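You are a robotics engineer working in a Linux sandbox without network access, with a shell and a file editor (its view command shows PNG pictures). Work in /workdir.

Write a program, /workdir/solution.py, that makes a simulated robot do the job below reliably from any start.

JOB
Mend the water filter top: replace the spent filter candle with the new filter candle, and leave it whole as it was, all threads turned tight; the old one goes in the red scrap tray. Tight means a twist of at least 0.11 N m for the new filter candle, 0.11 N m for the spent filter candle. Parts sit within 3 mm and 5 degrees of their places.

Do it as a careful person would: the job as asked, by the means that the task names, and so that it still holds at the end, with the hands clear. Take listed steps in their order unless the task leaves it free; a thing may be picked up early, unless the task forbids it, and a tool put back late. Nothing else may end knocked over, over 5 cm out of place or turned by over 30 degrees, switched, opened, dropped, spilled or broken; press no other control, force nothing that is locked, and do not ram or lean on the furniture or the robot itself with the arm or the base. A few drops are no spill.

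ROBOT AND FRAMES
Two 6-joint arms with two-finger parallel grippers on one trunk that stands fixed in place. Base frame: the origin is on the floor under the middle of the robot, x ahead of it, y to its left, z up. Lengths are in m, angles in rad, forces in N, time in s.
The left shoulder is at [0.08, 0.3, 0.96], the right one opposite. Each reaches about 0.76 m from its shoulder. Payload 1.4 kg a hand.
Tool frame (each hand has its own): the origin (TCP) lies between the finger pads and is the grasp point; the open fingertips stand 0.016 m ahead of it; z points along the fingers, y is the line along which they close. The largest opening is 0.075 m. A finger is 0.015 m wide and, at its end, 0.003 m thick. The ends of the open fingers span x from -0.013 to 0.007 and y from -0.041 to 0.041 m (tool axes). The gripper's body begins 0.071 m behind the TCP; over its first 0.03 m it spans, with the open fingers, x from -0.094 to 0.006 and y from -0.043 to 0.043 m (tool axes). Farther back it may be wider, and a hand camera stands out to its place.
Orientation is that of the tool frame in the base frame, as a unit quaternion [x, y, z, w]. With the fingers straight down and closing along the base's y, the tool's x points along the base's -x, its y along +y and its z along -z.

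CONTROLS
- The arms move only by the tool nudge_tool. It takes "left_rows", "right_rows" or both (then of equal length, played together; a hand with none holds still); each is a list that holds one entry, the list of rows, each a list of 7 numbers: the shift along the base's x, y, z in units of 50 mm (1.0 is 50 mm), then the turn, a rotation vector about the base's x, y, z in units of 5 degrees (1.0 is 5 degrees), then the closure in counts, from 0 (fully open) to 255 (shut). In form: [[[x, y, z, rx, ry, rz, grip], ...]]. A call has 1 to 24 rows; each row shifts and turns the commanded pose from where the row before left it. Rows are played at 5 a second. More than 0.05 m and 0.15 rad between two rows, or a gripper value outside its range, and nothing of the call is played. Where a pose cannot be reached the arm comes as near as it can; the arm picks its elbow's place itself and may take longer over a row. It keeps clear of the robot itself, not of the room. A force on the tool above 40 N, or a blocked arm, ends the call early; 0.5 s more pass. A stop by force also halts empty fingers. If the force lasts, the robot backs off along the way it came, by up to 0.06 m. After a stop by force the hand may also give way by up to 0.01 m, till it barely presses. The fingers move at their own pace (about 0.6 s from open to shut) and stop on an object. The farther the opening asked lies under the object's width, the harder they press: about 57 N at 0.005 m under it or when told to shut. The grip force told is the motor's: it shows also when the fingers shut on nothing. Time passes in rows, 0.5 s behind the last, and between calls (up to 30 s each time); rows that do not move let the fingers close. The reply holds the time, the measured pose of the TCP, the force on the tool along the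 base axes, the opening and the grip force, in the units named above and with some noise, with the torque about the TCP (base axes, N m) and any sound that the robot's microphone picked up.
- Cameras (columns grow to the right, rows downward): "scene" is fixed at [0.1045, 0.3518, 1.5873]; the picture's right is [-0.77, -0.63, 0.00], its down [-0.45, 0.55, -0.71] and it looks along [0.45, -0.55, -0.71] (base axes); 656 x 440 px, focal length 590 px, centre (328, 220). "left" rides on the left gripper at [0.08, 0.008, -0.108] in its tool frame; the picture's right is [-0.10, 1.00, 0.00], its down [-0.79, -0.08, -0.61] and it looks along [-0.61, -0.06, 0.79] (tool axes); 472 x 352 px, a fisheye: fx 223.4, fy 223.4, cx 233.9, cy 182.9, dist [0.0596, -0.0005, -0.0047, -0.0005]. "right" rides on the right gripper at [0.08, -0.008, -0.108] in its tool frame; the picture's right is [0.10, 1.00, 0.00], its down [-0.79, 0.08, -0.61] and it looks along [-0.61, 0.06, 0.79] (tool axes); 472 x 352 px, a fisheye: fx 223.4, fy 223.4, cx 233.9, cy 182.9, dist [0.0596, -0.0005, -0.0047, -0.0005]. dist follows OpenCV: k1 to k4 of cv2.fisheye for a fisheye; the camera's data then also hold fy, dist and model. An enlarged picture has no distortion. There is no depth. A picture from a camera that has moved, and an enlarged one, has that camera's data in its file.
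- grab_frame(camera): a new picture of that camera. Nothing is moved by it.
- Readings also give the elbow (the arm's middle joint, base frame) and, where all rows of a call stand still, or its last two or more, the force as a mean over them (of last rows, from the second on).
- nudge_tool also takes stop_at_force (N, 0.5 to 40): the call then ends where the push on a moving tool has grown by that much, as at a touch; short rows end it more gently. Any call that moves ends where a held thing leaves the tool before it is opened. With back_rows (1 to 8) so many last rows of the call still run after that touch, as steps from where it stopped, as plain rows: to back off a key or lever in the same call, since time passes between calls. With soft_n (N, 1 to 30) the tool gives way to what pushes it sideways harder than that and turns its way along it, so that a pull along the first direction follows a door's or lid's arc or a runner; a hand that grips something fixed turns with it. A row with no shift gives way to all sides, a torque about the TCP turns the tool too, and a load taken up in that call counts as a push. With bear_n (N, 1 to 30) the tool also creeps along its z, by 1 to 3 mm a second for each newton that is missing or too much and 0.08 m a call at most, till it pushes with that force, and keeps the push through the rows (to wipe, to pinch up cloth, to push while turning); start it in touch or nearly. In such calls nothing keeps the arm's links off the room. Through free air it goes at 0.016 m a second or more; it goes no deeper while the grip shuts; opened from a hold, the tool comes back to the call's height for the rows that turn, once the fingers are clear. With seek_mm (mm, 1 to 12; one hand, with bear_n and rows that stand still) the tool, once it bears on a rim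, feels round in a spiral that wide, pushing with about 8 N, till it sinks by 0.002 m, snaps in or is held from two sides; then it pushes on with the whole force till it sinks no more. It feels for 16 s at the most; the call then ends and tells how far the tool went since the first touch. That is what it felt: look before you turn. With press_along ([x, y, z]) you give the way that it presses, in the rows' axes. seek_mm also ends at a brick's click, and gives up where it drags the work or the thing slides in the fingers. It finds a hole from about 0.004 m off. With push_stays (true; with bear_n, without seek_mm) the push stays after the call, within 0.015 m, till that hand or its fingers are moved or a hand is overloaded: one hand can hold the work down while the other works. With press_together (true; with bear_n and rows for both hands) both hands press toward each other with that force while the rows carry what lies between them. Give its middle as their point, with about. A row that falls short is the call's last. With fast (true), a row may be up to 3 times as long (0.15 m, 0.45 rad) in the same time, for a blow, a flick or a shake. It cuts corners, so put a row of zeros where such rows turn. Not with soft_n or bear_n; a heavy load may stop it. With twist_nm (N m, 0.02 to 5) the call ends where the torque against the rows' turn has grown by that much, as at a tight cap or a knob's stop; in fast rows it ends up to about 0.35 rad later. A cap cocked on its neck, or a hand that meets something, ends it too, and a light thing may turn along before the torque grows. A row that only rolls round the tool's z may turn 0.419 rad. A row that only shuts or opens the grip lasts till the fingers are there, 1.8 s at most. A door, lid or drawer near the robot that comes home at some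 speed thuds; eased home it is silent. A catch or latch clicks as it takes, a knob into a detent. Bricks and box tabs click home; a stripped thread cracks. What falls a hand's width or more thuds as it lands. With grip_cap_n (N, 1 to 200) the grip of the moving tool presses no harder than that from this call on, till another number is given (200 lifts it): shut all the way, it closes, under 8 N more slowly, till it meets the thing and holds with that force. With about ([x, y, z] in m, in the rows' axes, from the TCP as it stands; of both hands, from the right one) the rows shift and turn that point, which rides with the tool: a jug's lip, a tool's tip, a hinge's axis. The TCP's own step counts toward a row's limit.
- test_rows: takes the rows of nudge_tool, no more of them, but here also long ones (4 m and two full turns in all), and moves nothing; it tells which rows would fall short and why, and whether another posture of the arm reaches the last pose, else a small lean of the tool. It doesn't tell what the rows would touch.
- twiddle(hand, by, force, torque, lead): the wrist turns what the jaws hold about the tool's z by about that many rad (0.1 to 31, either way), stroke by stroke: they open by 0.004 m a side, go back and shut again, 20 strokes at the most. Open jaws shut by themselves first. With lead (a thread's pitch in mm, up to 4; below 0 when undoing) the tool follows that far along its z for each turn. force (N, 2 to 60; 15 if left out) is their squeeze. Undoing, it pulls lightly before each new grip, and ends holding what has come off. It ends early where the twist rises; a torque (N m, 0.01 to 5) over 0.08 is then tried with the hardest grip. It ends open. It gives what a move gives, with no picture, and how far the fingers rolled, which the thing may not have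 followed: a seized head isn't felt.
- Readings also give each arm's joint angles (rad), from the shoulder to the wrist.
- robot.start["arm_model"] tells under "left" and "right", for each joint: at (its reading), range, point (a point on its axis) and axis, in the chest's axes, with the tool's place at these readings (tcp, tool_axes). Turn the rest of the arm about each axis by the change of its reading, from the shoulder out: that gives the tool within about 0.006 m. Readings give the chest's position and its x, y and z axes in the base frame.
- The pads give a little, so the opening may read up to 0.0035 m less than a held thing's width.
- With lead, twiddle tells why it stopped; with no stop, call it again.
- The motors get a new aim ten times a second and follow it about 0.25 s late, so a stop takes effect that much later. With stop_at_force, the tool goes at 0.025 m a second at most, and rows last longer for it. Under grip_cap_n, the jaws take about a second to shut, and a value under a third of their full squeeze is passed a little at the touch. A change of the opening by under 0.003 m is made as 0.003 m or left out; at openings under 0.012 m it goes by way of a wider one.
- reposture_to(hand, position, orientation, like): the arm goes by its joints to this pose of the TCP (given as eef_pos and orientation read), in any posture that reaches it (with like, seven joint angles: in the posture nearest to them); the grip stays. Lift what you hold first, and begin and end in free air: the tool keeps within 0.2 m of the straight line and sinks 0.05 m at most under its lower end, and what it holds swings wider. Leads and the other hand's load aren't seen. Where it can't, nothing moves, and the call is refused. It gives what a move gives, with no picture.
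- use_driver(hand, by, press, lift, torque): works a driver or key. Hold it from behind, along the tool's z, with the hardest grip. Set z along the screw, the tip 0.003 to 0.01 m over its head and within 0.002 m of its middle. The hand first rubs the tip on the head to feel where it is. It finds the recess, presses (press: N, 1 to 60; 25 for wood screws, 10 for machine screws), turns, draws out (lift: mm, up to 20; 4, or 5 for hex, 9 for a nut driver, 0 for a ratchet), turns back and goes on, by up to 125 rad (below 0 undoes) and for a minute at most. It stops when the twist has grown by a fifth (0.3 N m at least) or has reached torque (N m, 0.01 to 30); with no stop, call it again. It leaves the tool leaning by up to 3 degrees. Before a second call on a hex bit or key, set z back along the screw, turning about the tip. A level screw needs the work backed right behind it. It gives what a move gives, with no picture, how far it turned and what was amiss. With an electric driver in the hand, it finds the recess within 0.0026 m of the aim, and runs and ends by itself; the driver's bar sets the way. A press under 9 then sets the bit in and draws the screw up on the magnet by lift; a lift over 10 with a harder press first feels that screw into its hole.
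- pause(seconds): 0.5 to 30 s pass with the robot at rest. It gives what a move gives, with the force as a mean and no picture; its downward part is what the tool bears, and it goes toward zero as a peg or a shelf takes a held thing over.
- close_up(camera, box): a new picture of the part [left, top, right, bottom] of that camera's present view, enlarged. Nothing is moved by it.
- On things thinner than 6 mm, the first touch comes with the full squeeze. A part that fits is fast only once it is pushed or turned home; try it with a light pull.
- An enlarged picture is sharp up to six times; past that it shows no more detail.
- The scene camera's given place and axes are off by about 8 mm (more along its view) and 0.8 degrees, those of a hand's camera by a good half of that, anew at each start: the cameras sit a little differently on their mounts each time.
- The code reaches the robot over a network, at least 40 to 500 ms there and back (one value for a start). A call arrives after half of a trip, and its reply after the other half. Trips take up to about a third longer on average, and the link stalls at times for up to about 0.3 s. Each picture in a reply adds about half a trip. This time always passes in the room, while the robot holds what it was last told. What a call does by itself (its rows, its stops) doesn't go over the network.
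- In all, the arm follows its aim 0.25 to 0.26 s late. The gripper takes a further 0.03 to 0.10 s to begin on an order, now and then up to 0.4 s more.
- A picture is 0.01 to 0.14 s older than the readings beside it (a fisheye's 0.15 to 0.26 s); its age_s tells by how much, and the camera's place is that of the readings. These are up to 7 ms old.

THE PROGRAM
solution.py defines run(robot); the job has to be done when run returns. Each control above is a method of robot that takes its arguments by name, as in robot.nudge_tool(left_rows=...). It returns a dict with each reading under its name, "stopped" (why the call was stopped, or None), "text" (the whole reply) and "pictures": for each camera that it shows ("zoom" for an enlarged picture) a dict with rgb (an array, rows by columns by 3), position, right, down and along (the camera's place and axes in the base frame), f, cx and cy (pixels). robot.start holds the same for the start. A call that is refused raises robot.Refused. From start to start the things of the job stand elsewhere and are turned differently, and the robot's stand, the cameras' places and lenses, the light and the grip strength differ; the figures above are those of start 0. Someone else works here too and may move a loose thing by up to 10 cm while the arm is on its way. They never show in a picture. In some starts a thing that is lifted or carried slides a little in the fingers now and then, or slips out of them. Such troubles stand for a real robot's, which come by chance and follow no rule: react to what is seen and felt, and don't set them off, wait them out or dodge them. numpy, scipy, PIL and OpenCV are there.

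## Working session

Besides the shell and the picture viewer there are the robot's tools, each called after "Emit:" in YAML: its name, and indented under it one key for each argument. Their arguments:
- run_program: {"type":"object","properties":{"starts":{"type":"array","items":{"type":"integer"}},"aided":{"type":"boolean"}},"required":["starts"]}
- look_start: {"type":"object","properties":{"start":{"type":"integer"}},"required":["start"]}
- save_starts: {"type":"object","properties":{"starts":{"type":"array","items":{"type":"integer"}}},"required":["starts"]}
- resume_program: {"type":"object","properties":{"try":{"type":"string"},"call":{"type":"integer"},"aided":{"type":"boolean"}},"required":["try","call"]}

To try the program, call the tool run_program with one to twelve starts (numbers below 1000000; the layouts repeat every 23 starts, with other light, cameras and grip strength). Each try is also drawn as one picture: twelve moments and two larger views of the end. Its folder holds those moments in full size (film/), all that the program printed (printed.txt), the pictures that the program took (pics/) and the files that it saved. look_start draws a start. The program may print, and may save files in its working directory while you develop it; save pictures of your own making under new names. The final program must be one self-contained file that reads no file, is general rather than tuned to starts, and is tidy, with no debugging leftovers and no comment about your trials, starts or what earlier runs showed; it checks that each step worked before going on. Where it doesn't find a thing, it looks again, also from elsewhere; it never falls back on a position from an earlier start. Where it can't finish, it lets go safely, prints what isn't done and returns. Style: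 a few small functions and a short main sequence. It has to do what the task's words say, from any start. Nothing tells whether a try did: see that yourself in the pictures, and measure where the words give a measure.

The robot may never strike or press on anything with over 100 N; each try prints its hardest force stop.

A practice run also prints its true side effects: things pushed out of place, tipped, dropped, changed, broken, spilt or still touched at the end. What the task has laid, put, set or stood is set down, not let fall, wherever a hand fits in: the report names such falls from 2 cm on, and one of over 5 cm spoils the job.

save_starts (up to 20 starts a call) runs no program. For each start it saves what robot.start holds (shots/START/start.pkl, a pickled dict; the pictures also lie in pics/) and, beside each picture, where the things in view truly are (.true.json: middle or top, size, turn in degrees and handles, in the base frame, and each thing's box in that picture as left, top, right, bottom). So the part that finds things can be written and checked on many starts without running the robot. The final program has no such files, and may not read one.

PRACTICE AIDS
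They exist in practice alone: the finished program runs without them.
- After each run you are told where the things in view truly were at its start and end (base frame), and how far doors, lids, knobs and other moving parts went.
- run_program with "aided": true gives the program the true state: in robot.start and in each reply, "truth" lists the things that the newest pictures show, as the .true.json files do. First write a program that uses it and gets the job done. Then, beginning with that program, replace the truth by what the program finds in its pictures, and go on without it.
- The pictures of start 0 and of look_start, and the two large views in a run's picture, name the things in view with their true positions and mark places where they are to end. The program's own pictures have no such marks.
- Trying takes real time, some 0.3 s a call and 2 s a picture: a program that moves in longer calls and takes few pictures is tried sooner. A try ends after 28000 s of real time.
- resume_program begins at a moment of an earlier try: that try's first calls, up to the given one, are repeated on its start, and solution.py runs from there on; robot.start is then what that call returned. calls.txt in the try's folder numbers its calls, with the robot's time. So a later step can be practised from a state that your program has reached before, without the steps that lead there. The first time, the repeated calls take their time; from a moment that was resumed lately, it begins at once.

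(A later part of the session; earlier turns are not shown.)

```bash
cd /workdir && cat src/c_vision.py src/d_parts.py
```

```text
# ---------------------------------------------------------------- pictures

class View:
    """A hand camera's picture with the camera's pose."""

    def __init__(self, picture, camera):
        self.camera = camera
        self.rgb = np.asarray(picture["rgb"])
        self.focus, self.centre = picture["f"], np.array([picture["cx"], picture["cy"]])
        self.lens = np.poly1d([c for k in picture["dist"][::-1] for c in (k, 0)] + [1, 0])
        self.smooth = cv2.GaussianBlur(self.rgb.astype(np.float32), (0, 0), 0.6)
        self.usable = np.ones(self.rgb.shape[:2], np.uint8)
        v, u = np.indices(self.usable.shape)
        self.usable[np.hypot(u - self.centre[0], v - self.centre[1]) > 1.1 * self.focus] = 0
        self.usable[[0, 1, -2, -1]] = self.usable[:, [0, 1, -2, -1]] = 0

    def pixels(self, points):
        """Project points given in the camera's frame."""
        off_axis = norm(points[..., :2])[..., None] + 1e-12
        angle = np.minimum(np.arctan2(off_axis, points[..., 2:]), 1.6)
        return self.centre + self.focus * self.lens(angle) * points[..., :2] / off_axis

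    def rays(self, pixels):
        """Directions, in the board's frame, that pixels look along."""
        flat = (np.asarray(pixels, float) - self.centre) / self.focus
        angles = np.linspace(0, 1.6, 400)
        angle = np.interp(norm(flat), self.lens(angles), angles)[..., None]
        return np.concatenate([np.sin(angle) * unit(flat), np.cos(angle)], -1) @ self.camera[:3, :3].T

    def on_level(self, pixels, height):
        rays = self.rays(pixels)
        return self.camera[:3, 3] + rays * ((height - self.camera[2, 3]) / np.minimum(rays[..., 2:], -0.05))

    def sample(self, pixels):
        flat = pixels.reshape(-1, pixels.shape[-2], 2).astype(np.float32)
        return cv2.remap(self.smooth, flat, None, cv2.INTER_LINEAR, None, cv2.BORDER_REPLICATE).reshape(*pixels.shape[:-1], 3)

    def sees(self, pixels):
        return map_coordinates(self.usable, [pixels[..., 1], pixels[..., 0]], order=0) > 0

    def cover(self, corners):
        """Leave out the pixels within a polygon."""
        corners = [corners.round().astype(np.int32)]
        cv2.fillPoly(self.usable, corners, 0)
        cv2.polylines(self.usable, corners, True, 0, 6)

    def across(self, points, along):
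        """Pixels of edge points (camera's frame) and the picture's directions across the edge."""
        pixels = self.pixels(points)
        along = unit(self.pixels(points + 1e-4 * along) - pixels)
        return pixels, along[..., ::-1] * [1, -1]

    def edges(self, pixels, across, contrast, reach):
        """The strongest step of the expected kind within `reach` pixels of each point."""
        offsets = np.arange(-reach - 1.5, reach + 1.6, 0.5)
        colours = self.sample(pixels[:, None] + offsets[:, None] * across[:, None])
        strength = strength_of(colours[:, 4:], colours[:, :-4], contrast[:, None])
        offsets, index = offsets[2:-2], np.arange(len(pixels))
        best = np.argmax((strength * (1 - 0.4 * (offsets / reach) ** 2))[:, 1:-1], 1) + 1
        left, peak, right = (strength[index, best + k] for k in (-1, 0, 1))
        shift = offsets[best] + np.clip(0.25 * (left - right) / np.minimum(left - 2 * peak + right, -1e-6), -0.7, 0.7)
        found = pixels + shift[:, None] * across
        return found, (peak > 0.025) & (abs(shift) <= reach) & self.sees(found)


def tint(rgb):
    """Brightness, blue against yellow and green against red; light and shade change only the first."""
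    logs = np.log(rgb + 12)
    return logs @ np.array([[0.15, -0.5, -1], [0.15, -0.5, 1], [0.15, 1, 0]], np.float32)


def strength_of(left, right, contrast):
    """The size of a step of colour, weighted by how well it agrees with the expected contrast."""
    agreement = (unit(tint(left) - tint(right)) * contrast).sum(-1) + 0.3 * ~contrast.any(-1)
    return norm(left - right) / np.sqrt(60 * (left + right + 60).sum(-1)) * np.clip(0.35 + agreement, 0, 1)


def polyline(corners, contrast, count):
    """Edge samples, each a row of place, direction and the contrast of its left to its right."""
    parts = (np.arange(count)[:, None] + 0.5) / count
    return np.vstack([np.c_[a + parts * (b - a), np.tile(np.r_[unit(b - a), contrast], (count, 1))]
                      for a, b in zip(corners, corners[1:])])


def fit(view, outline, place, doubt, reaches):
    """Pull an outline onto the picture's edges.

    place(x) is the thing's pose in the camera's frame, where x has the mean zero and the
    covariance `doubt`; outline(eye) gives its edge samples as seen from a point of its frame.
    Returns x, its covariance and the share of the outline that lies on edges.
    """
    x, prior, share = np.zeros(len(doubt)), np.linalg.cholesky(inv(doubt)).T, 0.0
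    for reach in reaches:
        T = place(x)
        samples = outline(inv(T)[:3, 3])
        pixels, across = view.across(apply(T, samples[:, :3]), samples[:, 3:6] @ T[:3, :3].T)
        found, good = view.edges(pixels, across, samples[:, 6:], reach)
        if good.sum() < 8:
            return x, doubt, 0.0
        slack = max(0.5, reach / 5)

        def misses(x):
            return ((view.pixels(apply(place(x), samples[good, :3])) - found[good]) * across[good]).sum(1)

        def cost(x):
            miss = misses(x) / slack
            return np.r_[np.sign(miss) * np.sqrt(np.log1p(miss ** 2)), prior @ x]

        result = least_squares(cost, x, x_scale=np.sqrt(np.diag(doubt)), max_nfev=12)
        x = result.x
        share = (abs(misses(x)) < 1).sum() / max(view.sees(pixels).sum(), 30)
    return x, inv(result.jac.T @ result.jac), share


# ---------------------------------------------------------------- calibration

FINGER_Z = np.array([16.3, 12.3, 6.3, 0.3, -9.7, -19.7, -29.7]) / 1000
FINGER_BACK_X = np.array([-4.7, -8.3, -13.8, -18.6, -24.8, -31.6, -37.9]) / 1000
FINGER_THICK = np.array([2.6, 3.4, 4.4, 5.5, 7.2, 11.2, 15.4]) / 1000
FINGER_FRONT_X = 0.0063


def finger_corners(gap):
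    """Both fingers' outlines in the tool's frame, as the hand's camera sees them."""
    inner = np.c_[FINGER_BACK_X, np.full(7, gap / 2), FINGER_Z]
    outer = np.c_[np.full(7, FINGER_FRONT_X), gap / 2 + FINGER_THICK, FINGER_Z]
    finger = np.vstack([inner[::-1], [FINGER_FRONT_X, gap / 2, FINGER_Z[0]], outer])
    return finger, finger[::-1] * [1, -1, 1]


def hide_hand(view, arm):
    """Leave out the pixels that the hand itself covers."""
    for finger, side in zip(finger_corners(arm.gap()), (1, -1)):
        root = [[FINGER_FRONT_X, side * (arm.gap() / 2 + 0.036), -0.071], [-0.065, side * arm.gap() / 2, -0.071]]
        view.cover(view.pixels(apply(inv(arm.mount), np.vstack([finger, root[::side]]))))
    body = np.linspace([-0.06, -0.08, -0.06], [-0.06, 0.08, -0.06], 9)
    view.cover(np.vstack([view.pixels(apply(inv(arm.mount), body)), [[420, 270], [420, 360], [50, 360], [50, 270]]]))
    return view


def calibrate_mount(arm, view):
    """Find the camera's place on the hand from where it shows the fingers."""
    samples = np.vstack([polyline(finger, (1, 0, 0), 3) for finger in finger_corners(arm.gap())])
    x, _, share = fit(view, lambda eye: samples, lambda x: inv(pose(x) @ arm.mount),
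                      np.eye(3) * 0.005 ** 2, (16, 10, 6, 3, 2))
    if share > 0.7:
        arm.mount = pose(x) @ arm.mount
    return share > 0.7


def find_board(arm, view):
    """Rough calibration: try many places of the board against the blue top around it."""
    rng = np.random.default_rng(0)
    samples = BOARD.outline(UP)[::2]
    outward = np.cross(samples[:, 3:6], UP)
    mean, spread = np.zeros(6), np.r_[np.minimum(np.sqrt(np.diag(arm.doubt)[6:]), [0.1, 0.15, 0.004]), 0.05, 0.05, 0.06]
    for width in (0.04, 0.03, 0.025, 0.02, 0.015, 0.012):
        tries = mean + spread * rng.standard_normal((2500, 6))
        turns = Rotation.from_rotvec(tries[:, 3:]).as_matrix() @ view.camera[:3, :3]
        inside, outside = (view.pixels((samples[:, :3] + k * width * outward - tries[:, None, :3] - view.camera[:3, 3]) @ turns)
                           for k in (-1, 1))
        change = np.clip(tint(view.sample(outside)) - tint(view.sample(inside)), -0.5, 0.5)[..., 1]
        best = tries[np.argsort(-(change * view.sees(inside) * view.sees(outside)).sum(1))[:40]]
        mean, spread = best.mean(0), best.std(0) * 1.2
    goal = stepped(view.camera, mean) @ inv(arm.mount)
    arm.errors[3:6] += np.linalg.solve(arm.chain(arm.joints())[1][3:, 3:], mean[3:])
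    arm.errors[6:] += step(arm.where(), goal)[:3]


def calibrate_joints(arm, view):
    """Improve the joint offsets and the board's place from the board's edges."""
    play = np.diag(np.repeat([0.002, 0.35 * DEG], 3) ** 2)
    x, doubt, share = fit(view, BOARD.outline, lambda x: inv(stepped(arm.where(arm.errors + x[:9]), x[9:]) @ arm.mount),
                          block_diag(arm.doubt, play), (14, 8, 4, 2, 2))
    if share > 0.5:
        arm.errors, arm.doubt = arm.errors + x[:9], doubt[:9, :9]
    return share > 0.5


# ---------------------------------------------------------------- the things

BLACK, WHITE, STEEL, CREAM = (-1, 0, 0), (0.9, 0.4, 0), (0, 0, 0), (0.9, 0, 0.4)
GREEN, BLUE, BROWN, RED, WOOD = (-0.3, 0, 0.9), (0, 1, 0), (0, -0.7, -0.7), (-0.3, 0, -0.95), (0, -1, 0)
PAD = pose((0.002, 0, -0.008))  # the tool's pose from the middle of the pads


def cross2(u, v):
    return u[..., 0] * v[..., 1] - u[..., 1] * v[..., 0]


def grip_at(height, lean):
    """The tool's pose in a part's frame, with the pads at that height (mm) and the fingers leant (degrees)."""
    return pointing(height / 1000 * UP, 0, lean * DEG) @ PAD


class Box:
    """A rectangular thing with its origin below the middle of its top, which lies at `height`."""

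    def __init__(self, name, size, height, colour):
        self.name, self.size, self.height, self.colour = name, np.array(size), height, colour
        self.radius, self.least = norm(self.size[:2]) / 2, 0.6

    def outline(self, eye):
        corners = np.array([[1, 1, 0], [-1, 1, 0], [-1, -1, 0], [1, -1, 0], [1, 1, 0]]) * self.size / 2
        sides = []
        for a, b in zip(corners, corners[1:]):
            level = (self.height - self.size[2] * ((eye - (a + b) / 2) @ (a + b) > 0)) * UP
            sides.append(polyline([a + level, b + level], self.colour, 40))
        return np.vstack(sides)


class Part:
    """A round part. Its profile runs from the middle of its foot, the origin, to the middle of its
    top: radius and height in mm, and the colour of the face that begins there. `seat` is its height
    in the chamber, `entry` the height over that at which it is lined up, `width` its width at the grip."""

    def __init__(self, name, profile, grip=None, width=0, seat=0, entry=0, least=0.55):
        self.name, self.grip, self.least = name, grip, least
        self.width, self.seat, self.entry = width / 1000, seat / 1000, entry / 1000
        self.corners = np.array([corner[:2] for corner in profile]) / 1000
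        self.colours = np.array([corner[2] for corner in profile[:-1]], float)
        self.radius, self.height = self.corners.max(0)

    def hides(self, points, eye):
        """Which of the points lie behind the part."""
        ray = points[:, None] + np.geomspace(0.002, 0.2, 14)[:, None] * unit(eye - points)[:, None]
        ray = np.dstack([norm(ray[..., :2]), ray[..., 2]])[:, :, None]
        a, b, c, d = ray[:, :-1], ray[:, 1:], self.corners[:-1], self.corners[1:]
        return ((cross2(b - a, c - a) * cross2(b - a, d - a) < 0)
                & (cross2(d - c, a - c) * cross2(d - c, b - c) < 0)).any((1, 2))

    def outline(self, eye):
        """Samples of the edges that show from the eye: rims, creases and flanks."""
        away, toward = norm(eye[:2]) + 1e-9, np.arctan2(eye[1], eye[0])
        slopes = unit(np.diff(self.corners, axis=0))
        level = cross2([0, eye[2]] - self.corners[:-1], slopes)
        samples = []
        for k, (corner, slope, colour) in enumerate(zip(self.corners, slopes, self.colours)):
            if slope[1] * away > abs(level[k]):
                spread = np.arccos(-level[k] / (slope[1] * away))
                ends = self.corners[k:k + 2]
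                for side in (1, -1):
                    flank = [circle(*end, toward + side * spread) for end in ends[::side]]
                    samples.append(polyline(flank, colour, int(norm(ends[1] - ends[0]) / 0.003) + 1))
            if k:
                angles = np.linspace(-np.pi, np.pi, int(20 + 700 * corner[0]), endpoint=False)
                before, after = (slopes[j, 1] * away * np.cos(angles) + level[j] > 0 for j in (k - 1, k))
                contrast = np.outer(after, colour) - np.outer(before, self.colours[k - 1])
                rim = (before != after) & (cross2(slopes[k - 1], slope) > 0)
                crease = before & after & (contrast.any(1) | (slopes[k - 1] @ slope < 0.3))
                ring = np.c_[circle(*corner, toward + angles), circle(1, 0, toward + angles + np.pi / 2), unit(contrast)]
                samples.append(ring[rim | crease])
        samples = np.vstack(samples)
        return samples[~self.hides(samples[:, :3], eye)]


def circle(radius, height, angle):
    return np.stack(np.broadcast_arrays(radius * np.cos(angle), radius * np.sin(angle), height), -1)


def candle_of(name, colour):
    return Part(name, [(0, 0, BLACK), (6, 0, BLACK), (6, 9, BLACK), (28.5, 9, BLACK), (28.5, 17, BLACK),
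                       (26.5, 17, colour), (26.5, 56.5, colour), (22.5, 63.5, colour), (12, 67.3, colour), (0, 69)],
                grip_at(53, 15), width=52.2, seat=13.5, entry=15)


BOARD = Box("work board", (0.34, 0.88, 0.012), 0, WOOD)
TRAY = Box("scrap tray", (0.15, 0.1, 0.025), 0.03, RED)
CHAMBER = Part("chamber", [(0, 0, STEEL), (85, 0, STEEL), (85, 122, STEEL), (83, 122, STEEL), (83, 10, STEEL),
                           (29.5, 10, BLACK), (29.5, 22.5, BLACK), (9, 22.5, (-1.5, 0, 0)), (0, 15)], least=0.42)
LID = Part("lid", [(0, 0, STEEL), (93, 0, STEEL), (93, 9.5, STEEL), (45, 28, STEEL), (10, 30, BLACK),
                   (13, 38, BLACK), (13, 48, BLACK), (11, 50, BLACK), (0, 50)],
           grip_at(43.5, 20), width=25.3, seat=117, entry=14)
DISH = Part("strainer dish", [(0, 0, CREAM), (75, 0, CREAM), (80, 17, CREAM), (87.5, 17, CREAM), (87.5, 20, CREAM),
                              (77, 20, CREAM), (71, 2, CREAM), (26, 2, CREAM), (26, 20, CREAM), (22, 22, GREEN),
                              (22, 33, GREEN), (21, 35, GREEN), (16.5, 35, (-0.3, 0, 0)), (0, 35)],
            grip_at(15, 20), width=52.8, seat=105, entry=10)
CAGE = Part("candle cage", [(0, 0, BLUE), (33.2, 0, BLUE), (33.2, 77.5, BLUE), (10.5, 77.5, BLUE), (10.5, 93, BLUE), (0, 93)],
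            grip_at(90, 20), width=20.8, seat=10, entry=28)
SPENT, FRESH = candle_of("spent candle", BROWN), candle_of("new candle", WHITE)


# ---------------------------------------------------------------- finding them

SAFE = 0.2  # a hand at this height clears everything on the board


def refine(view, thing, guess, doubt=None, reaches=(12, 8, 5, 3, 2)):
    """A thing's pose near a guess that is good to `doubt` (mm, degrees), and the share of its outline seen."""
    if doubt is None:
        plumb = abs(guess[2, :3])
        doubt = np.r_[5 - 2 * plumb, (2 + 8 * plumb) * [1, 1, 0.01 if isinstance(thing, Part) else 1]]
    seen = inv(view.camera) @ guess
    x, _, share = fit(view, thing.outline, lambda x: seen @ pose(x[:3], x[3:]),
                      np.diag((doubt * np.repeat([0.001, DEG], 3)) ** 2), reaches)
    return guess @ pose(x[:3], x[3:]), share


def square(half, pitch):
    """Level shifts on a grid."""
    line = np.arange(-half, half + 1) * pitch
    return np.array([(x, y, 0) for x in line for y in line])


def search(view, thing, guesses):
    """Slide each guess over a small level square and refine those that meet the picture's edges best."""
    shifts, ranked = square(4, 0.005), []
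    for guess in guesses:
        seen = inv(view.camera) @ guess
        samples = thing.outline(inv(seen)[:3, 3])
        samples = samples[::len(samples) // 60 + 1]
        points = apply(seen, samples[:, :3]) + (shifts @ view.camera[:3, :3])[:, None]
        pixels, across = view.across(points, samples[:, 3:6] @ seen[:3, :3].T)
        strength = strength_of(view.sample(pixels + 2.5 * across), view.sample(pixels - 2.5 * across), samples[:, 6:])
        scores = (np.minimum(strength, 0.3) * view.sees(pixels)).mean(1)
        ranked.append((scores.max(), stepped(guess, shifts[scores.argmax()])))
    ranked.sort(key=lambda entry: -entry[0])
    return max((refine(view, thing, guess, reaches=(8, 5, 3, 2)) for _, guess in ranked[:5]), key=lambda found: found[1])


def hide_load(view, arm):
    """Leave out the pixels that the part in the hand covers."""
    if arm.load:
        points = np.vstack([circle(*corner, np.arange(36) * 10 * DEG) for corner in arm.load.corners])
        pixels = view.pixels(apply(inv(arm.hold @ arm.mount), points))
        view.cover(cv2.convexHull(pixels.astype(np.float32)))
    return view


def viewpoint(arm, point, turn=0.0):
    """A tool pose from which the camera sees a point well, past what the hand holds."""
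    aside = 0.06 + 1.3 * arm.load.radius if arm.load else 0
    for lean in np.arange(10, 60, 4) * DEG:
        back = max(0.13, (clear_height(arm) - point[2]) / np.cos(lean))
        goal = pointing(point, arm.heading(point) + turn, lean) @ pose((-0.01, -aside, -back))
        if arm.load:
            goal = upright(arm, goal[:3, 3] - arm.hold[2, 3] * UP) @ arm.hold
        if arm.room(goal) > 0.1:
            break
    return goal


def find(arm, thing, guesses, confirm=True):
    """Look for a thing at its likely poses, then farther round them and from other places."""
    for aside in (0, 0, 0), (0, -0.12, 0), (0, 0.12, 0), (-0.12, 0, 0):
        aim = apply(guesses[0], thing.height * UP) + aside
        travel(arm, viewpoint(arm, aim))
        view = hide_load(arm.look(), arm)
        for half in 0, 3:
            at, share = search(view, thing, [stepped(guess, shift) for guess in guesses for shift in square(half, 0.045)])
            if share > thing.least:
                far = norm(apply(at, thing.height * UP) - aim) > 0.05
                return find(arm, thing, [at], False) if far and confirm else at
    raise Trouble(f"the {thing.name} is not to be found")
```

```bash
cd /workdir && cat src/e_job.py; cat dev/rec2.py; cat dev/mk.sh dev/d.sh
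```

```text
# ---------------------------------------------------------------- handling

def upright(arm, point, turn=0.0):
    """The pose of a standing part that faces away from the arm's shoulder."""
    return pose(point, (arm.heading(point) + turn) * UP)


def lying(point, heading):
    """The pose of a candle on its side over a point, with its dome toward the heading."""
    return pose(point + 0.027 * UP, heading * UP) @ pose(turn=(0, 94 * DEG, 0)) @ pose(-0.0345 * UP)


def seat_of(arm, part, chamber):
    return upright(arm, chamber[:3, 3] + part.seat * UP)


def clear_height(arm):
    """The tool's height at which the hand and its load pass over the chamber."""
    return max(0.14, arm.load.seat + 0.04) + arm.load.grip[2, 3] if arm.load else SAFE


def travel(arm, goal, **options):
    """Go up, across and down."""
    ends = arm.placed(arm.target), goal
    way = [raised(T, max(0, clear_height(arm) - T[2, 3])) for T in ends] if norm(step(*ends)[:2]) > 0.08 else []
    arm.move(*way, goal, **options)


def opening_for(part):
    return max(part.width + 0.013, 0.05)


def close_on(arm, part, at, grip):
    arm.move(at @ grip, pace=0.5, within=0.0015)
    arm.jaws(0)
    if abs(arm.gap() - part.width) > 0.003:
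        raise Trouble(f"the fingers missed the {part.name}")
    arm.load, arm.hold = part, inv(at) @ arm.where()


def pick(arm, part, at, grip, away=0.04 * UP):
    """Stop short of a part, look where it is, and grip it."""
    arm.jaws(opening_for(part))
    for _ in range(3):
        travel(arm, stepped(at @ grip, away), within=0.002)
        before, (at, share) = at, refine(arm.look(), part, at)
        if share < 0.8 * part.least:
            raise Trouble(f"the {part.name} is not where it was")
        if norm(step(before, at)[:3]) < 0.008:
            break
    close_on(arm, part, at, grip)
    return at


def check_hold(arm):
    """Measure how the part sits in the fingers; returns the picture."""
    view = arm.look()
    at, share = refine(view, arm.load, arm.where() @ inv(arm.hold), (3, 1, 4, 0.7, 3, 0.1))
    if abs(arm.gap() - arm.load.width) > 0.004:
        raise Trouble(f"the {arm.load.name} has left the fingers")
    if share > 0.7 * arm.load.least:
        arm.hold = inv(at) @ arm.where()
    return view


def lower(arm, goal):
    """Lower the held part till it rests; where it stands high, try a little to each side."""
    for aside in (0, 0), (0.002, 0), (-0.002, 0), (0, 0.002), (0, -0.002):
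        tool = stepped(goal @ arm.hold, np.r_[aside, 0])
        arm.move(raised(tool, arm.load.entry), pace=0.5, within=0.001)
        arm.push(raised(tool, -0.007), pace=0.25)
        if arm.where()[2, 3] < tool[2, 3] + 0.0045:
            return
    raise Trouble(f"the {arm.load.name} does not go down")


def let_go(arm, away=0.045 * UP):
    opening = opening_for(arm.load) if arm.load else min(arm.gap() + 0.013, OPEN)
    here, arm.load = arm.where(), None
    arm.jaws(opening)
    arm.move(stepped(here, away), pace=0.6)


def put(arm, goal):
    travel(arm, raised(goal, arm.load.entry + 0.005) @ arm.hold, within=0.004)
    check_hold(arm)
    lower(arm, goal)
    let_go(arm)


def take(arm, part, places):
    """Find a standing part and grip it, unless it is in the hand."""
    if not arm.load:
        places[part] = find(arm, part, [upright(arm, places[part][:3, 3])])
        places[part] = pick(arm, part, upright(arm, places[part][:3, 3]), part.grip)


def free_spot(arm, part, places, wish):
    """The level spot nearest to the wish that has room round it and is easy to reach."""
    spots = square(50, 0.01) + [0, round(wish[1], 2), 0]
    beside = abs(spots[:, 1]) > BOARD.size[1] / 2 + part.radius + 0.005
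    spots[beside, 2] = -BOARD.size[2]
    free = (beside | (abs(spots[:, 1]) < BOARD.size[1] / 2 - 0.025)) & (abs(spots[:, 0] + 0.025) < 0.12)
    free &= norm(spots[:, :2] - arm.shoulder()) > 0.27
    for thing, at in places.items():
        if thing is not part:
            free &= norm(spots[:, :2] - at[:2, 3]) > thing.radius + part.radius + 0.015
    for spot in sorted(spots[free], key=lambda spot: norm(spot - wish)):
        if arm.room(upright(arm, spot) @ part.grip) > 0.2:
            return spot
    raise Trouble(f"there is no room for the {part.name}")


# ---------------------------------------------------------------- turning the candle

def headings(start, end):
    return np.linspace(start, end, int(abs(end - start) / 8) + 2)[1:] * DEG


def twist(arm, axis, start, end, press):
    """Turn the held candle about its axis, pressing down so that the chamber stays; returns the torque."""
    arm.push(*[upright(arm, axis, turn) @ arm.hold for turn in headings(start, end)], press=press)
    return abs(arm.target - arm.joints())[5] * STIFFNESS[5]


def regrip(arm, start, end):
    """Open, swing back round the standing candle and grip it again; returns the foot of its axis."""
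    part, axis = arm.load, (arm.where() @ inv(arm.hold))[:3, 3]
    arm.push(upright(arm, axis, start * DEG) @ arm.hold)
    arm.load = None
    arm.jaws(opening_for(part))
    arm.move(*[upright(arm, axis, turn) @ part.grip for turn in headings(start, end)])
    at, share = refine(arm.look(), part, upright(arm, axis, end * DEG), (4, 4, 3, 0.7, 0.7, 0.1))
    if share < 0.7 * part.least:
        raise Trouble(f"the {part.name} is not where it was")
    close_on(arm, part, upright(arm, at[:3, 3], end * DEG), part.grip)
    return at[:3, 3]


def comes_off(arm):
    """A light pull tells whether the thread still holds the candle."""
    tool, before = arm.placed(arm.target), arm.where()[2, 3]
    arm.push(raised(tool, 0.012), pace=0.4)
    return arm.where()[2, 3] > before + 0.0045


# ---------------------------------------------------------------- the steps

PARKING = {LID: (-0.14, -0.34, 0), DISH: (-0.11, -0.15, 0), CAGE: (-0.14, 0, 0)}  # wished for, from the chamber
SIDE_GRIPS = [grip_at(36, lean) for lean in (115, 107)]
END_FOR_END = pose(0.072 * UP, (np.pi, 0, 0))
MEETING = pose((0.42, 0, 0.93), (40 * DEG, 0, 0)) @ pose(turn=-75 * DEG * UP)  # the candle's pose, base frame


def calibrate(arm):
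    """Learn the camera's place on the hand, the joints' offsets and the board's place."""
    side = 1 if arm.side == "left" else -1
    calibrate_mount(arm, arm.look(hide=False))
    find_board(arm, arm.look())
    seen = 0
    for x, y, turn in (-0.12, 0.15, 0), (-0.06, 0.33, 60), (-0.06, 0.33, -60):
        arm.move(viewpoint(arm, np.array([x, y * side, 0]), turn * side * DEG) @ pose(-0.04 * UP))
        seen += calibrate_joints(arm, arm.look())
    if seen < 2:
        raise Trouble("the work board is not to be made out")


def survey(arm, places):
    """Find the filter top by its lid, and the tray."""
    places[TRAY] = find(arm, TRAY, [pose((0, 0.05, 0), turn * UP) for turn in np.arange(0, 180, 12) * DEG])
    places[LID] = find(arm, LID, [pose((0, -BOARD.size[1] / 4, LID.seat))])
    places[CHAMBER] = raised(places[LID], -LID.seat)


def park(arm, places, part):
    """Lift a part off and stand it beside the chamber."""
    places.setdefault(part, seat_of(arm, part, places[CHAMBER]))
    take(arm, part, places)
    if places[part][2, 3] > part.seat - 0.005:
        places[CHAMBER] = raised(places[part], -part.seat)
    goal = upright(arm, free_spot(arm, part, places, places[CHAMBER][:3, 3] + PARKING[part]))
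    put(arm, goal)
    places[part] = goal
    places[part] = find(arm, part, [goal])


def unscrew(arm, places):
    axis = find(arm, SPENT, [seat_of(arm, SPENT, places[CHAMBER])])[:3, 3]
    arm.jaws(opening_for(SPENT))
    travel(arm, raised(upright(arm, axis) @ SPENT.grip, 0.035), within=0.002)
    axis = refine(arm.look(), SPENT, upright(arm, axis), (5, 5, 3, 0.7, 0.7, 0.1))[0][:3, 3]
    close_on(arm, SPENT, upright(arm, axis), SPENT.grip)
    start = 0
    for stroke in range(14):
        twist(arm, axis, start, 90, press=2 if stroke else 10)
        if stroke > 1 and comes_off(arm):
            arm.move(*[raised(upright(arm, axis, turn * DEG), height) @ arm.hold for turn, height in ((60, 0.02), (30, 0.02), (0, 0.03))])
            places[CHAMBER] = pose(axis * [1, 1, 0] + places[CHAMBER][2, 3] * UP)
            return
        axis, start = regrip(arm, 90, -90), -90
    raise Trouble("the spent candle does not come off")


def scrap(arm, places):
    """Stand the spent candle in the tray, tipped onto its stub and the edge of its foot."""
    places[TRAY] = find(arm, TRAY, [places[TRAY]])
    goal = upright(arm, places[TRAY][:3, 3] * [1, 1, 0]) @ pose((0.013, 0, 0.0065), (0, -22 * DEG, 0))
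    put(arm, goal)
    at = find(arm, SPENT, [goal])
    if (abs(apply(inv(places[TRAY]) @ at, SPENT.height / 2 * UP))[:2] > TRAY.size[:2] / 2 - 0.02).any():
        raise Trouble("the spent candle is not in the tray")


def best_grip(arm, at, flip=np.eye(4)):
    """The side grip on a lying candle that leaves the joints most room: that room, the candle's pose, the grip."""
    options = [(at @ pose(turn=spin * DEG * UP), flip @ grip, abs(spin)) for spin in (0, 15, -15) for grip in SIDE_GRIPS]
    return max(((min(arm.room(at @ grip, raised(at @ grip, 0.045)), 0.3) - spin / 200, at, grip) for at, grip, spin in options),
               key=lambda option: option[0])


def fetch(arm, places):
    """Pick up the new candle with the camera at its stub's end; turn it round first where that is out of reach."""
    for _ in range(3):
        point = apply(places[FRESH], 0.0345 * UP) * [1, 1, 0] if FRESH in places else np.array([0, 0.28, 0])
        places[FRESH] = find(arm, FRESH, [lying(point, turn) for turn in np.arange(0, 360, 20) * DEG])
        room, at, grip = best_grip(arm, places[FRESH])
        if room > 0.05:
            pick(arm, FRESH, at, grip, 0.05 * UP)
            arm.move(raised(arm.where(), 0.06), pace=0.6)
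            return
        pick(arm, FRESH, *best_grip(arm, places[FRESH], END_FOR_END)[1:], 0.05 * UP)
        spot = free_spot(arm, FRESH, places, np.array([-0.01, 0.3, 0]))
        goals = [lying(spot, arm.heading(spot) + turn * DEG) for turn in (80, -80, 95, -95)]
        places[FRESH] = max(goals, key=lambda goal: min(arm.room(goal @ arm.hold), best_grip(arm, goal)[0]))
        arm.move(raised(arm.where(), 0.05), pace=0.6)
        arm.move(*arm.swing(raised(places[FRESH], 0.05) @ arm.hold))
        put(arm, places[FRESH])
    raise Trouble("the new candle lies out of reach")


def hand_over(giver, taker):
    """The right hand takes the candle by its dome, with its fingers across those of the left."""
    giver.move(*giver.swing(pose(giver.errors[6:]) @ MEETING @ giver.hold), within=0.004)
    check_hold(giver)
    at = giver.where() @ inv(giver.hold) @ pose(turn=90 * DEG * UP)
    taker.move(*taker.swing(stepped(at @ FRESH.grip, 0.08 * at[:3, 2])))
    pick(taker, FRESH, at, FRESH.grip, 0.035 * at[:3, 2])
    let_go(giver, -0.07 * giver.where()[:3, 2])
    giver.move(*giver.swing(viewpoint(giver, np.array([-0.1, 0.35, 0]))))


def line_up(arm, places):
    """Bring the held part over its seat, looking at it and at the chamber on the way down."""
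    part = arm.load
    for height in (0.09, part.entry) if part.radius < 0.05 else (part.entry + 0.015,):
        travel(arm, raised(seat_of(arm, part, places[CHAMBER]), height) @ arm.hold, within=0.002)
        view = hide_load(check_hold(arm), arm)
        if part.radius < 0.05:
            at, share = refine(view, CHAMBER, places[CHAMBER], (4, 4, 3, 0.7, 0.7, 0.1))
            if share > 0.8 * CHAMBER.least:
                places[CHAMBER] = pose(at[:3, 3])
    return seat_of(arm, part, places[CHAMBER])


def screw_in(arm, places):
    arm.move(*arm.swing(viewpoint(arm, places[CHAMBER][:3, 3] + CHAMBER.height * UP)))
    places[CHAMBER] = pose(find(arm, CHAMBER, [places[CHAMBER]])[:3, 3])
    axis = line_up(arm, places)[:3, 3] + 0.006 * UP
    lower(arm, upright(arm, axis))
    twist(arm, axis, 0, 90, press=2)
    for stroke in range(12):
        chunk = 180 if stroke < 5 else 18
        for start in range(90, -90, -chunk):
            if twist(arm, axis, start, start - chunk, press=5) > 0.175 and chunk < 180:
                if twist(arm, axis, start - chunk, start - chunk - 6, press=5) > 0.175:
                    arm.push(upright(arm, axis, (start - chunk - 4) * DEG) @ arm.hold)
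                    let_go(arm, 0.03 * UP)
                    return
        axis = regrip(arm, -90, 90)
    raise Trouble("the new candle does not get tight")


def refit(arm, places, part):
    """Put a part back on its seat, and correct it till it sits in the middle."""
    if not arm.load:
        places[CHAMBER] = pose(find(arm, CHAMBER, [places[CHAMBER]])[:3, 3]) if part is not LID else places[CHAMBER]
    for _ in range(3):
        take(arm, part, places)
        lower(arm, line_up(arm, places))
        let_go(arm)
        seat = seat_of(arm, part, places[CHAMBER])
        places[part] = seat
        places[part] = find(arm, part, [seat])
        miss = step(seat, places[part])
        if norm(miss[:2]) < 0.0025 and abs(miss[2]) < 0.004 and norm(miss[3:5]) < 3 * DEG:
            return
    raise Trouble(f"the {part.name} does not sit right")


def back_off(arm):
    if arm.load and abs(arm.gap() - arm.load.width) < 0.004:
        arm.move(raised(arm.where(), 0.03), pace=0.5)
    else:
        arm.load = None
        let_go(arm)


def attempt(task, arm, *arguments):
    for tries_left in 2, 1, 0:
        try:
            return task(arm, *arguments)
        except Trouble as trouble:
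            print(f"{task.__name__}: {trouble}")
            if not tries_left:
                raise
            back_off(arm)


def run(robot):
    readings, places = dict(robot.start), {}
    left, right = Arm(robot, "left", readings), Arm(robot, "right", readings)
    try:
        attempt(calibrate, right)
        attempt(survey, right, places)
        for part in LID, DISH, CAGE:
            attempt(park, right, places, part)
        attempt(unscrew, right, places)
        attempt(scrap, right, places)
        travel(right, viewpoint(right, places[CHAMBER][:3, 3]))
        left.errors[6:], left.doubt[6:, 6:] = right.errors[6:], np.eye(3) * 0.02 ** 2
        attempt(calibrate, left)
        attempt(fetch, left, places)
        hand_over(left, right)
        attempt(screw_in, right, places)
        for part in CAGE, DISH, LID:
            attempt(refit, right, places, part)
    except (Trouble, robot.Refused) as trouble:
        print("Not done:", trouble)


# ---- development recorder
import pickle as _pk, time as _tm, sys as _sys, traceback as _tb
np.set_printoptions(precision=1, suppress=True, linewidth=220)
_NAMES={'lid':'chamber lid','strainer dish':'strainer dish','candle cage':'candle cage','spent candle':'spent filter candle','new candle':'new filter candle','chamber':'filter chamber','scrap tray':'scrap tray'}
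class Rec:
    def __init__(s, robot):
        s._r=robot; s.start=robot.start; s.Refused=robot.Refused; s.log=[('start',{},robot.start,0)]; s.truth={}; s.t0=_tm.time(); s._note(robot.start); s.views=[]; s.fits=[]; s.out=open('dev.txt','w'); s.rd=dict(robot.start); s.snaps=[]
    def _note(s,rep):
        for t in rep.get('truth') or []: s.truth[t['name']]=t
    def __getattr__(s,name):
        def call(**kw):
            rep=getattr(s._r,name)(**kw); s._note(rep); s.rd.update(rep); s.log.append((name,kw,rep,_tm.time()-s.t0))
            snd=[l for l in rep.get('text','').split('\n') if 'sound' in l or 'heard' in l or 'microphone' in l]
            if rep.get('stopped') or snd: s.say('!!',rep.get('stopped'),snd)
            return rep
        return call
    def say(s,*a):
        st=[f.name for f in _tb.extract_stack()[:-1] if f.name in _TASKS]
        print(len(s.log)-1,'%.0f'%s.rd['time_s'],'.'.join(st),*a,file=s.out,flush=True)
    def true(s,thing):
        t=s.truth.get(_NAMES.get(thing.name)); b=s.truth.get('filter work board')
        if not t or not b or 'centre' not in t: return ''
        return 'T%s y%d t%d'%((np.array(t['centre'])-b['centre']+[0,0,.001])*1000,t['yaw'],t['tilt'])
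_TASKS=[k for k,v in list(globals().items()) if callable(v) and getattr(v,'__module__','')==__name__ and k not in('attempt','run','search','refine','fit','Rec')]
_run=run
def run(robot):
    rec=Rec(robot); G=globals(); state={'depth':0}
    def wrap(name,after,owner=None):
        old=getattr(owner,name) if owner else G[name]
        def new(*a,**k):
            state['depth']+=name=='search'
            try: r=old(*a,**k)
            finally: state['depth']-=name=='search'
            after(r,*a,**k); return r
        new.__name__=name
        setattr(owner,name,new) if owner else G.__setitem__(name,new)
    def looked(v,arm,**k):
        v.index=len(rec.log)-1; rec.views.append((v.index,'.'.join(f.name for f in _tb.extract_stack() if f.name in _TASKS),arm.side,v.camera,arm.mount,arm.gap()))
    def fitted(r,view,thing,guess,*a,**k):
        if state['depth']: return
        T,s=r; rec.fits.append((view.index,thing.name,T,s,guess if isinstance(guess,np.ndarray) else guess[0],np.packbits(view.usable),dict(rec.truth.get(_NAMES.get(thing.name)) or {})))
        c=apply(T,thing.height/2*UP)*1000; z=T[:3,2]
        rec.say('SEE',thing.name[:7],'%.2f'%s,c,'tilt',z[:2]/DEG if z[2]>.9 else 'az%.0f el%.0f'%(np.arctan2(z[1],z[0])/DEG,np.arcsin(z[2])/DEG),rec.true(thing),rec.true(CHAMBER) if thing in(SPENT,FRESH) and abs(c[1]+200)<60 else '')
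    def st(a): return 'at',a.where()[:3,3]*1000,'miss',step(a.where(),a.placed(a.target))[:3]*1000,'e',(a.target-a.joints())/DEG,'F',a.read('contact_force'),'Tz',a.read('torque')[2],'g%.1f'%(a.gap()*1000)
    wrap('look',looked,Arm); wrap('refine',fitted); wrap('search',fitted)
    def pushed(r,a,*g,**k):
        if _sys._getframe(2).f_code.co_name!='move': rec.say('PUSH',k.get('press',''),*st(a))
    wrap('push',pushed,Arm)
    def moved(r,a,*g,**k):
        m=step(a.where(),g[-1])
        if norm(m[:3])>max(min(k.get('within',1),.012),.002) or norm(m[3:])>3*DEG: rec.say('MOVE short',m[:3]*1000,m[3:]/DEG,'room %.2f'%a.room(g[-1]),*st(a))
    wrap('move',moved,Arm)
    wrap('close_on',lambda r,a,p,at,g: rec.say('GRIP',*st(a),'off',step(g,a.hold)[:3]*1000))
    wrap('calibrate_joints',lambda r,a,v: rec.say(a.side,r,a.errors[:6]/DEG,a.errors[6:]*1000))
    wrap('calibrate_mount',lambda r,a,v: rec.say(a.side,r,a.mount[:3,3]*1000))
    try: _run(rec)
    finally:
        print('calls',len(rec.log),'pictures',len(rec.views),'time',rec.rd['time_s'],'real %.0f'%(_tm.time()-rec.t0))
        _pk.dump(rec.log,open('log.pkl','wb')); _pk.dump({'views':rec.views,'fits':rec.fits},open('extra.pkl','wb'))
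cd /workdir; cat src/[a-e]_*.py ${1:+dev/$1.py} > solution.py; python3 -m py_compile solution.py; wc -l solution.py
# d.sh RUN from to
awk -v a=$2 -v b=$3 '$1>=a && $1<=b' /workdir/runs/$1/dev.txt | sed -E 's/ +/ /g; s/\[ /[/g; s/ \]/]/g; s/\. / /g; s/\.\]/]/g; s/-0 /0 /g' | cut -c1-${4:-230}
```

```bash
cd /workdir && ls runs dev; cat dev/mock.py; cat dev/fv.py
```

```text
dev:
bundle.py
cam.py
d.sh
e1.py
e2.py
e3.py
e4.py
e5.py
e6.py
e7.py
fv.py
ho.py
kin.py
lg.py
lib.py
mk.sh
mock.py
mock0.py
model0.py
o1.py
o2.py
o3.py
o4.py
o5.py
o6.py
p1.py
p2.py
p3.py
p4.py
pp.py
reach.py
rec.py
rec2.py
s1.py
shape.py
stiff.py
sv.py
t1.py
t2.py
tm.py
xlib.py

runs:
002_start0
003_start0
004_start0
005_start0
006_start0
007_start0
008_start0
009_start0
010_start0
011_start0
011_start3
011_start7
import sys,pickle,json,glob,os
import numpy as np
from scipy.spatial.transform import Rotation
G={'__name__':'sol'}
for f in sorted(glob.glob('/workdir/src/[a-e]_*.py')): exec(compile(open(f).read(),f,'exec'),G)
globals().update({k:v for k,v in G.items() if k[0]!='_' and k!='run'})
import traceback
G['FRICTION']=FRICTION*0; G['STIFFNESS']=np.array([1e6]*5+[10])
class Refused(Exception): pass
def hand(gap):
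    P=[]
    for s in(1,-1):
        for t in np.linspace(0,1,12):
            for x in np.linspace(.006,-.005-.06*t,5):
                for y in (gap/2,gap/2+.003+.033*t*t): P.append([x,s*y,.016-.087*t])
    P+=[[x,y,z] for x in np.linspace(-.094,.006,10) for y in np.linspace(-.043,.043,7) for z in(-.071,-.1)]
    P+=[[x,y,z] for x in(.02,.04,.06,.08,.1) for y in(-.02,.02) for z in(-.1,-.13)]
    P+=[[-.044+.035*np.cos(a),.035*np.sin(a),z] for a in np.arange(0,6.2,1) for z in(-.13,-.17,-.22)]
    return np.array(P)
def stack(): return '.'.join(f.name for f in traceback.extract_stack() if f.filename.endswith(('e_job.py','d_parts.py')) and f.name not in('run','attempt'))
class Mock:
    Refused=Refused
    def __init__(s,B,tray,new):
        s.start=pickle.load(open('/workdir/shots/0/start.pkl','rb')); s.st={k:v for k,v in s.start.items() if k not in('pictures','arm_model')}; s.B=np.r_[B,.747]
        s.a={h:Arm(s,h,s.st) for h in('left','right')}
        for a in s.a.values(): a.errors[6:]=-s.B; a.held=None
        s.w={CHAMBER:pose((0,-.2,0)),TRAY:pose((*tray[:2],0),tray[2]*DEG*UP),FRESH:lying(np.r_[new[:2],0],new[2]*DEG)}
        for p in(LID,DISH,CAGE,SPENT): s.w[p]=pose((0,-.2,p.seat))
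        s.thread={SPENT:1150.}; s.notes={}; s.n=0; s.tm={}; s.t1=0; s.pics=0
    def note(s,k,v):
        k=stack()+' '+k; s.notes[k]=max(s.notes.get(k,0),v)
    def nudge_tool(s,**kw):
        s.n+=1
        for h,a in s.a.items():
            if h+'_rows' not in kw: continue
            rows=kw[h+'_rows'][0]; assert 1<=len(rows)<=24
            for k,r in enumerate(rows):
                d=np.array(r[:6])*np.repeat([.05,np.radians(5)],3)
                if np.linalg.norm(d[:3])>.05 or np.linalg.norm(d[3:])>.15: raise Refused(f'row {k+1}')
                a.command=stepped(a.command,d); before=a.where(); goal=pose(-s.B)@a.command; p=a.held
                if p and p in s.thread:
                    s.thread[p]-=step(before,goal)[5]/DEG
                    if s.thread[p]<0 and p is SPENT: del s.thread[p]
                    else: goal[2,3]=before[2,3]
                elif p:
                    c=goal@a.H; low=p.seat+.006*(p is FRESH) if norm(c[:2,3]-[0,-.2])<.02 else -.012*(abs(c[1,3])>.44)
                    if c[2,2]>.8 and c[2,3]<low: goal[2,3]+=low-c[2,3]
                q,room=a.solve(goal,a.joints())
                if room<-1e-3: s.note('short',-room)
                if p is FRESH and s.thread.get(p,0)>1250: q=q+[0,0,0,0,0,.025]; a.lag=1
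                T=a.chain(q)[0]; s.st[h+'_joint angles']=list(np.insert(q,2,0)); s.st[h+'_eef_pos']=list(T[:3,3]); s.st[h+'_orientation']=list(Rotation.from_matrix(T[:3,:3]).as_quat())
                gap=.075*(1-r[6]/255); W=a.where()
                if gap<.01 and not p:
                    for t,P in s.w.items():
                        c=apply(inv(P)@W@inv(PAD),np.zeros(3))
                        if isinstance(t,Part) and t.width and norm(c[:2])<.005 and (abs(c[2]-t.grip[2,3]+.008)<.005 or t in(FRESH,SPENT) and .025<c[2]<.06): a.held=p=t; a.H=inv(W)@P
                if gap>.01: a.held=p=None
                if p:
                    gap=p.width; s.w[p]=W@a.H
                    if p is FRESH and p not in s.thread and norm(s.w[p][:3,3]-[0,-.2,.0135])<.01: s.thread[p]=0
                s.st[h+'_finger_gap']=gap; s.st['time_s']+=.2
                P=apply(W,hand(gap))
                if p: P=np.vstack([P,apply(s.w[p],np.vstack([circle(*c,np.arange(12)*np.pi/6) for c in p.corners]))]); 
                n=len(hand(gap))
                r_=norm(P[:,:2]-[0,-.2]); m=(abs(r_-.084)<.005)&(P[:,2]<.126)
                if p in(LID,DISH) and norm(s.w[p][:2,3]-[0,-.2])<.006: m[n:]=0
                if m.any(): s.note('rim',.126-P[m,2].min())
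                m=(P[:,0]>.18)&(abs(P[:,1])<.22)&(P[:,2]<.26)
                if m.any(): s.note('leaflet',P[m,0].max()-.18)
                m=(P[:,1]>.48)&(P[:,2]<.1)&(P[:,0]>-.08)
                if m.any(): s.note('basket',P[m,1].max()-.48)
                if P[:n,2].min()<.002: s.note('floor',.002-P[:n,2].min())
                for t in(LID,DISH,CAGE,SPENT):
                    if t is p or t.name in CUR: continue
                    c=apply(inv(s.w[t]),P); m=(norm(c[:,:2])<t.radius+.003)&(c[:,2]>0)&(c[:,2]<t.height+.003)
                    if m.any() and norm(s.w[t][:2,3]-W[:2,3])>.03: s.note('hit '+t.name,t.height+.003-c[m,2].min())
                o=s.a['left' if h=='right' else 'right']; Q=apply(o.where(),hand(o.gap()))
                if norm(o.where()[:3,3]-W[:3,3])<.4:
                    from scipy.spatial.distance import cdist
                    d=cdist(P[:n],Q).min()
                    if d<.015: s.note('hands',.015-d)
        s.st['time_s']+=.8; k=stack().split('.')[0]; s.tm[k]=s.tm.get(k,0)+s.st['time_s']-s.t1; s.t1=s.st['time_s']
        return dict(s.st,pictures={},stopped=None)
    def grab_frame(s,camera): s.pics+=1; return {'pictures':{camera:s.start['pictures'][camera]},'stopped':None}
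    def pause(s,**kw): s.st['time_s']+=1; return dict(s.st,pictures={},text='',stopped=None)
CUR=[]
def true_pose(thing,guess):
    T=M.w[thing]
    if thing is TRAY: return T
    return min((T@pose(turn=a*DEG*UP) for a in range(0,360,1)),key=lambda A:-np.trace(A[:3,:3].T@guess[:3,:3]))
def vis(view,thing,T):
    S=inv(view.camera)@T; o=thing.outline(inv(S)[:3,3]); f=view.sees(view.pixels(apply(S,o[:,:3]))).mean()
    if f<.5: M.note('unseen '+thing.name,1-f)
    return f
def m_refine(view,thing,guess,doubt=None,reaches=None): T=true_pose(thing,guess); vis(view,thing,T); return T,.9
def m_search(view,thing,guesses):
    g=max(guesses,key=lambda g:g[:3,2]@M.w[thing][:3,2]); T=true_pose(thing,g); return T,.9*(vis(view,thing,T)>.25)
def m_board(arm,view): arm.errors[6:]=-M.B
G.update(refine=m_refine,search=m_search,find_board=m_board,calibrate_mount=lambda a,v:True,calibrate_joints=lambda a,v:True)
L=[((.547,-.11),(-.015,-.013,-24),(-.042,.255,13)),((.497,-.01),(.019,.076,-76),(-.019,.27,141)),((.497,-.01),(-.071,.124,47),(-.037,.309,96)),((.547,-.16),(-.045,.076,-179),(-.04,.215,-102)),((.547,-.16),(0,.052,7),(-.022,.328,-118)),((.497,-.11),(-.087,.128,-80),(-.013,.308,-46)),((.547,-.16),(.049,.012,-164),(-.049,.277,-151)),((.397,-.06),(.034,.049,131),(.011,.326,-18)),((.497,-.16),(-.004,-.012,-158),(.005,.224,17)),((.547,-.11),(-.07,.114,139),(-.002,.27,94)),((.547,-.01),(.05,.13,0),(.03,.22,90))]
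for i in map(int,sys.argv[1:]):
    B,t,n=L[i]; M=Mock(B,t,(n[0],n[1],n[2]+90)); G['run'](M)
    print('==',i,'time %.0f'%M.st['time_s'],'calls',M.n,'pics',M.pics,{t.name[:5]:(T[:3,3]*1000).round().tolist() for t,T in M.w.items() if t not in(TRAY,CHAMBER)})
    if i==0: print({k:round(v) for k,v in M.tm.items()})
    for k,v in M.notes.items(): print('   ',k,'%.3f'%v)
exec(open('/workdir/dev/lib.py').read())
# fv.py RUN cols size index...
ALL={t.name:t for t in(LID,DISH,CAGE,CHAMBER,SPENT,FRESH,TRAY)}
ims=[]; cols=int(sys.argv[1]); size=int(sys.argv[2])
for a in sys.argv[3:]:
    if 'start' in a:
        run='/workdir/runs/'+a; V=views(run); F=pickle.load(open(run+'/extra.pkl','rb'))['fits']; continue
    i=int(a.rstrip('f')); v=V[i]; last={}
    for f in F:
        if f[0]==i: last[f[1]]=f
    v.tag='%d '%i+' '.join('%.2f'%f[3] for f in last.values())
    if a.endswith('f') or not last: ims.append(cv2.resize(show(v,[(ALL[n],f[2]) for n,f in last.items()],crop=False),(size*4//3,size),interpolation=cv2.INTER_AREA))
    else:
        for n,f in last.items():
            v.usable=np.unpackbits(f[5])[:v.usable.size].reshape(v.usable.shape); ims.append(show(v,[(ALL[n],f[2])],size=size))
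grid(ims,cols,'/workdir/tmp/a.png')
```

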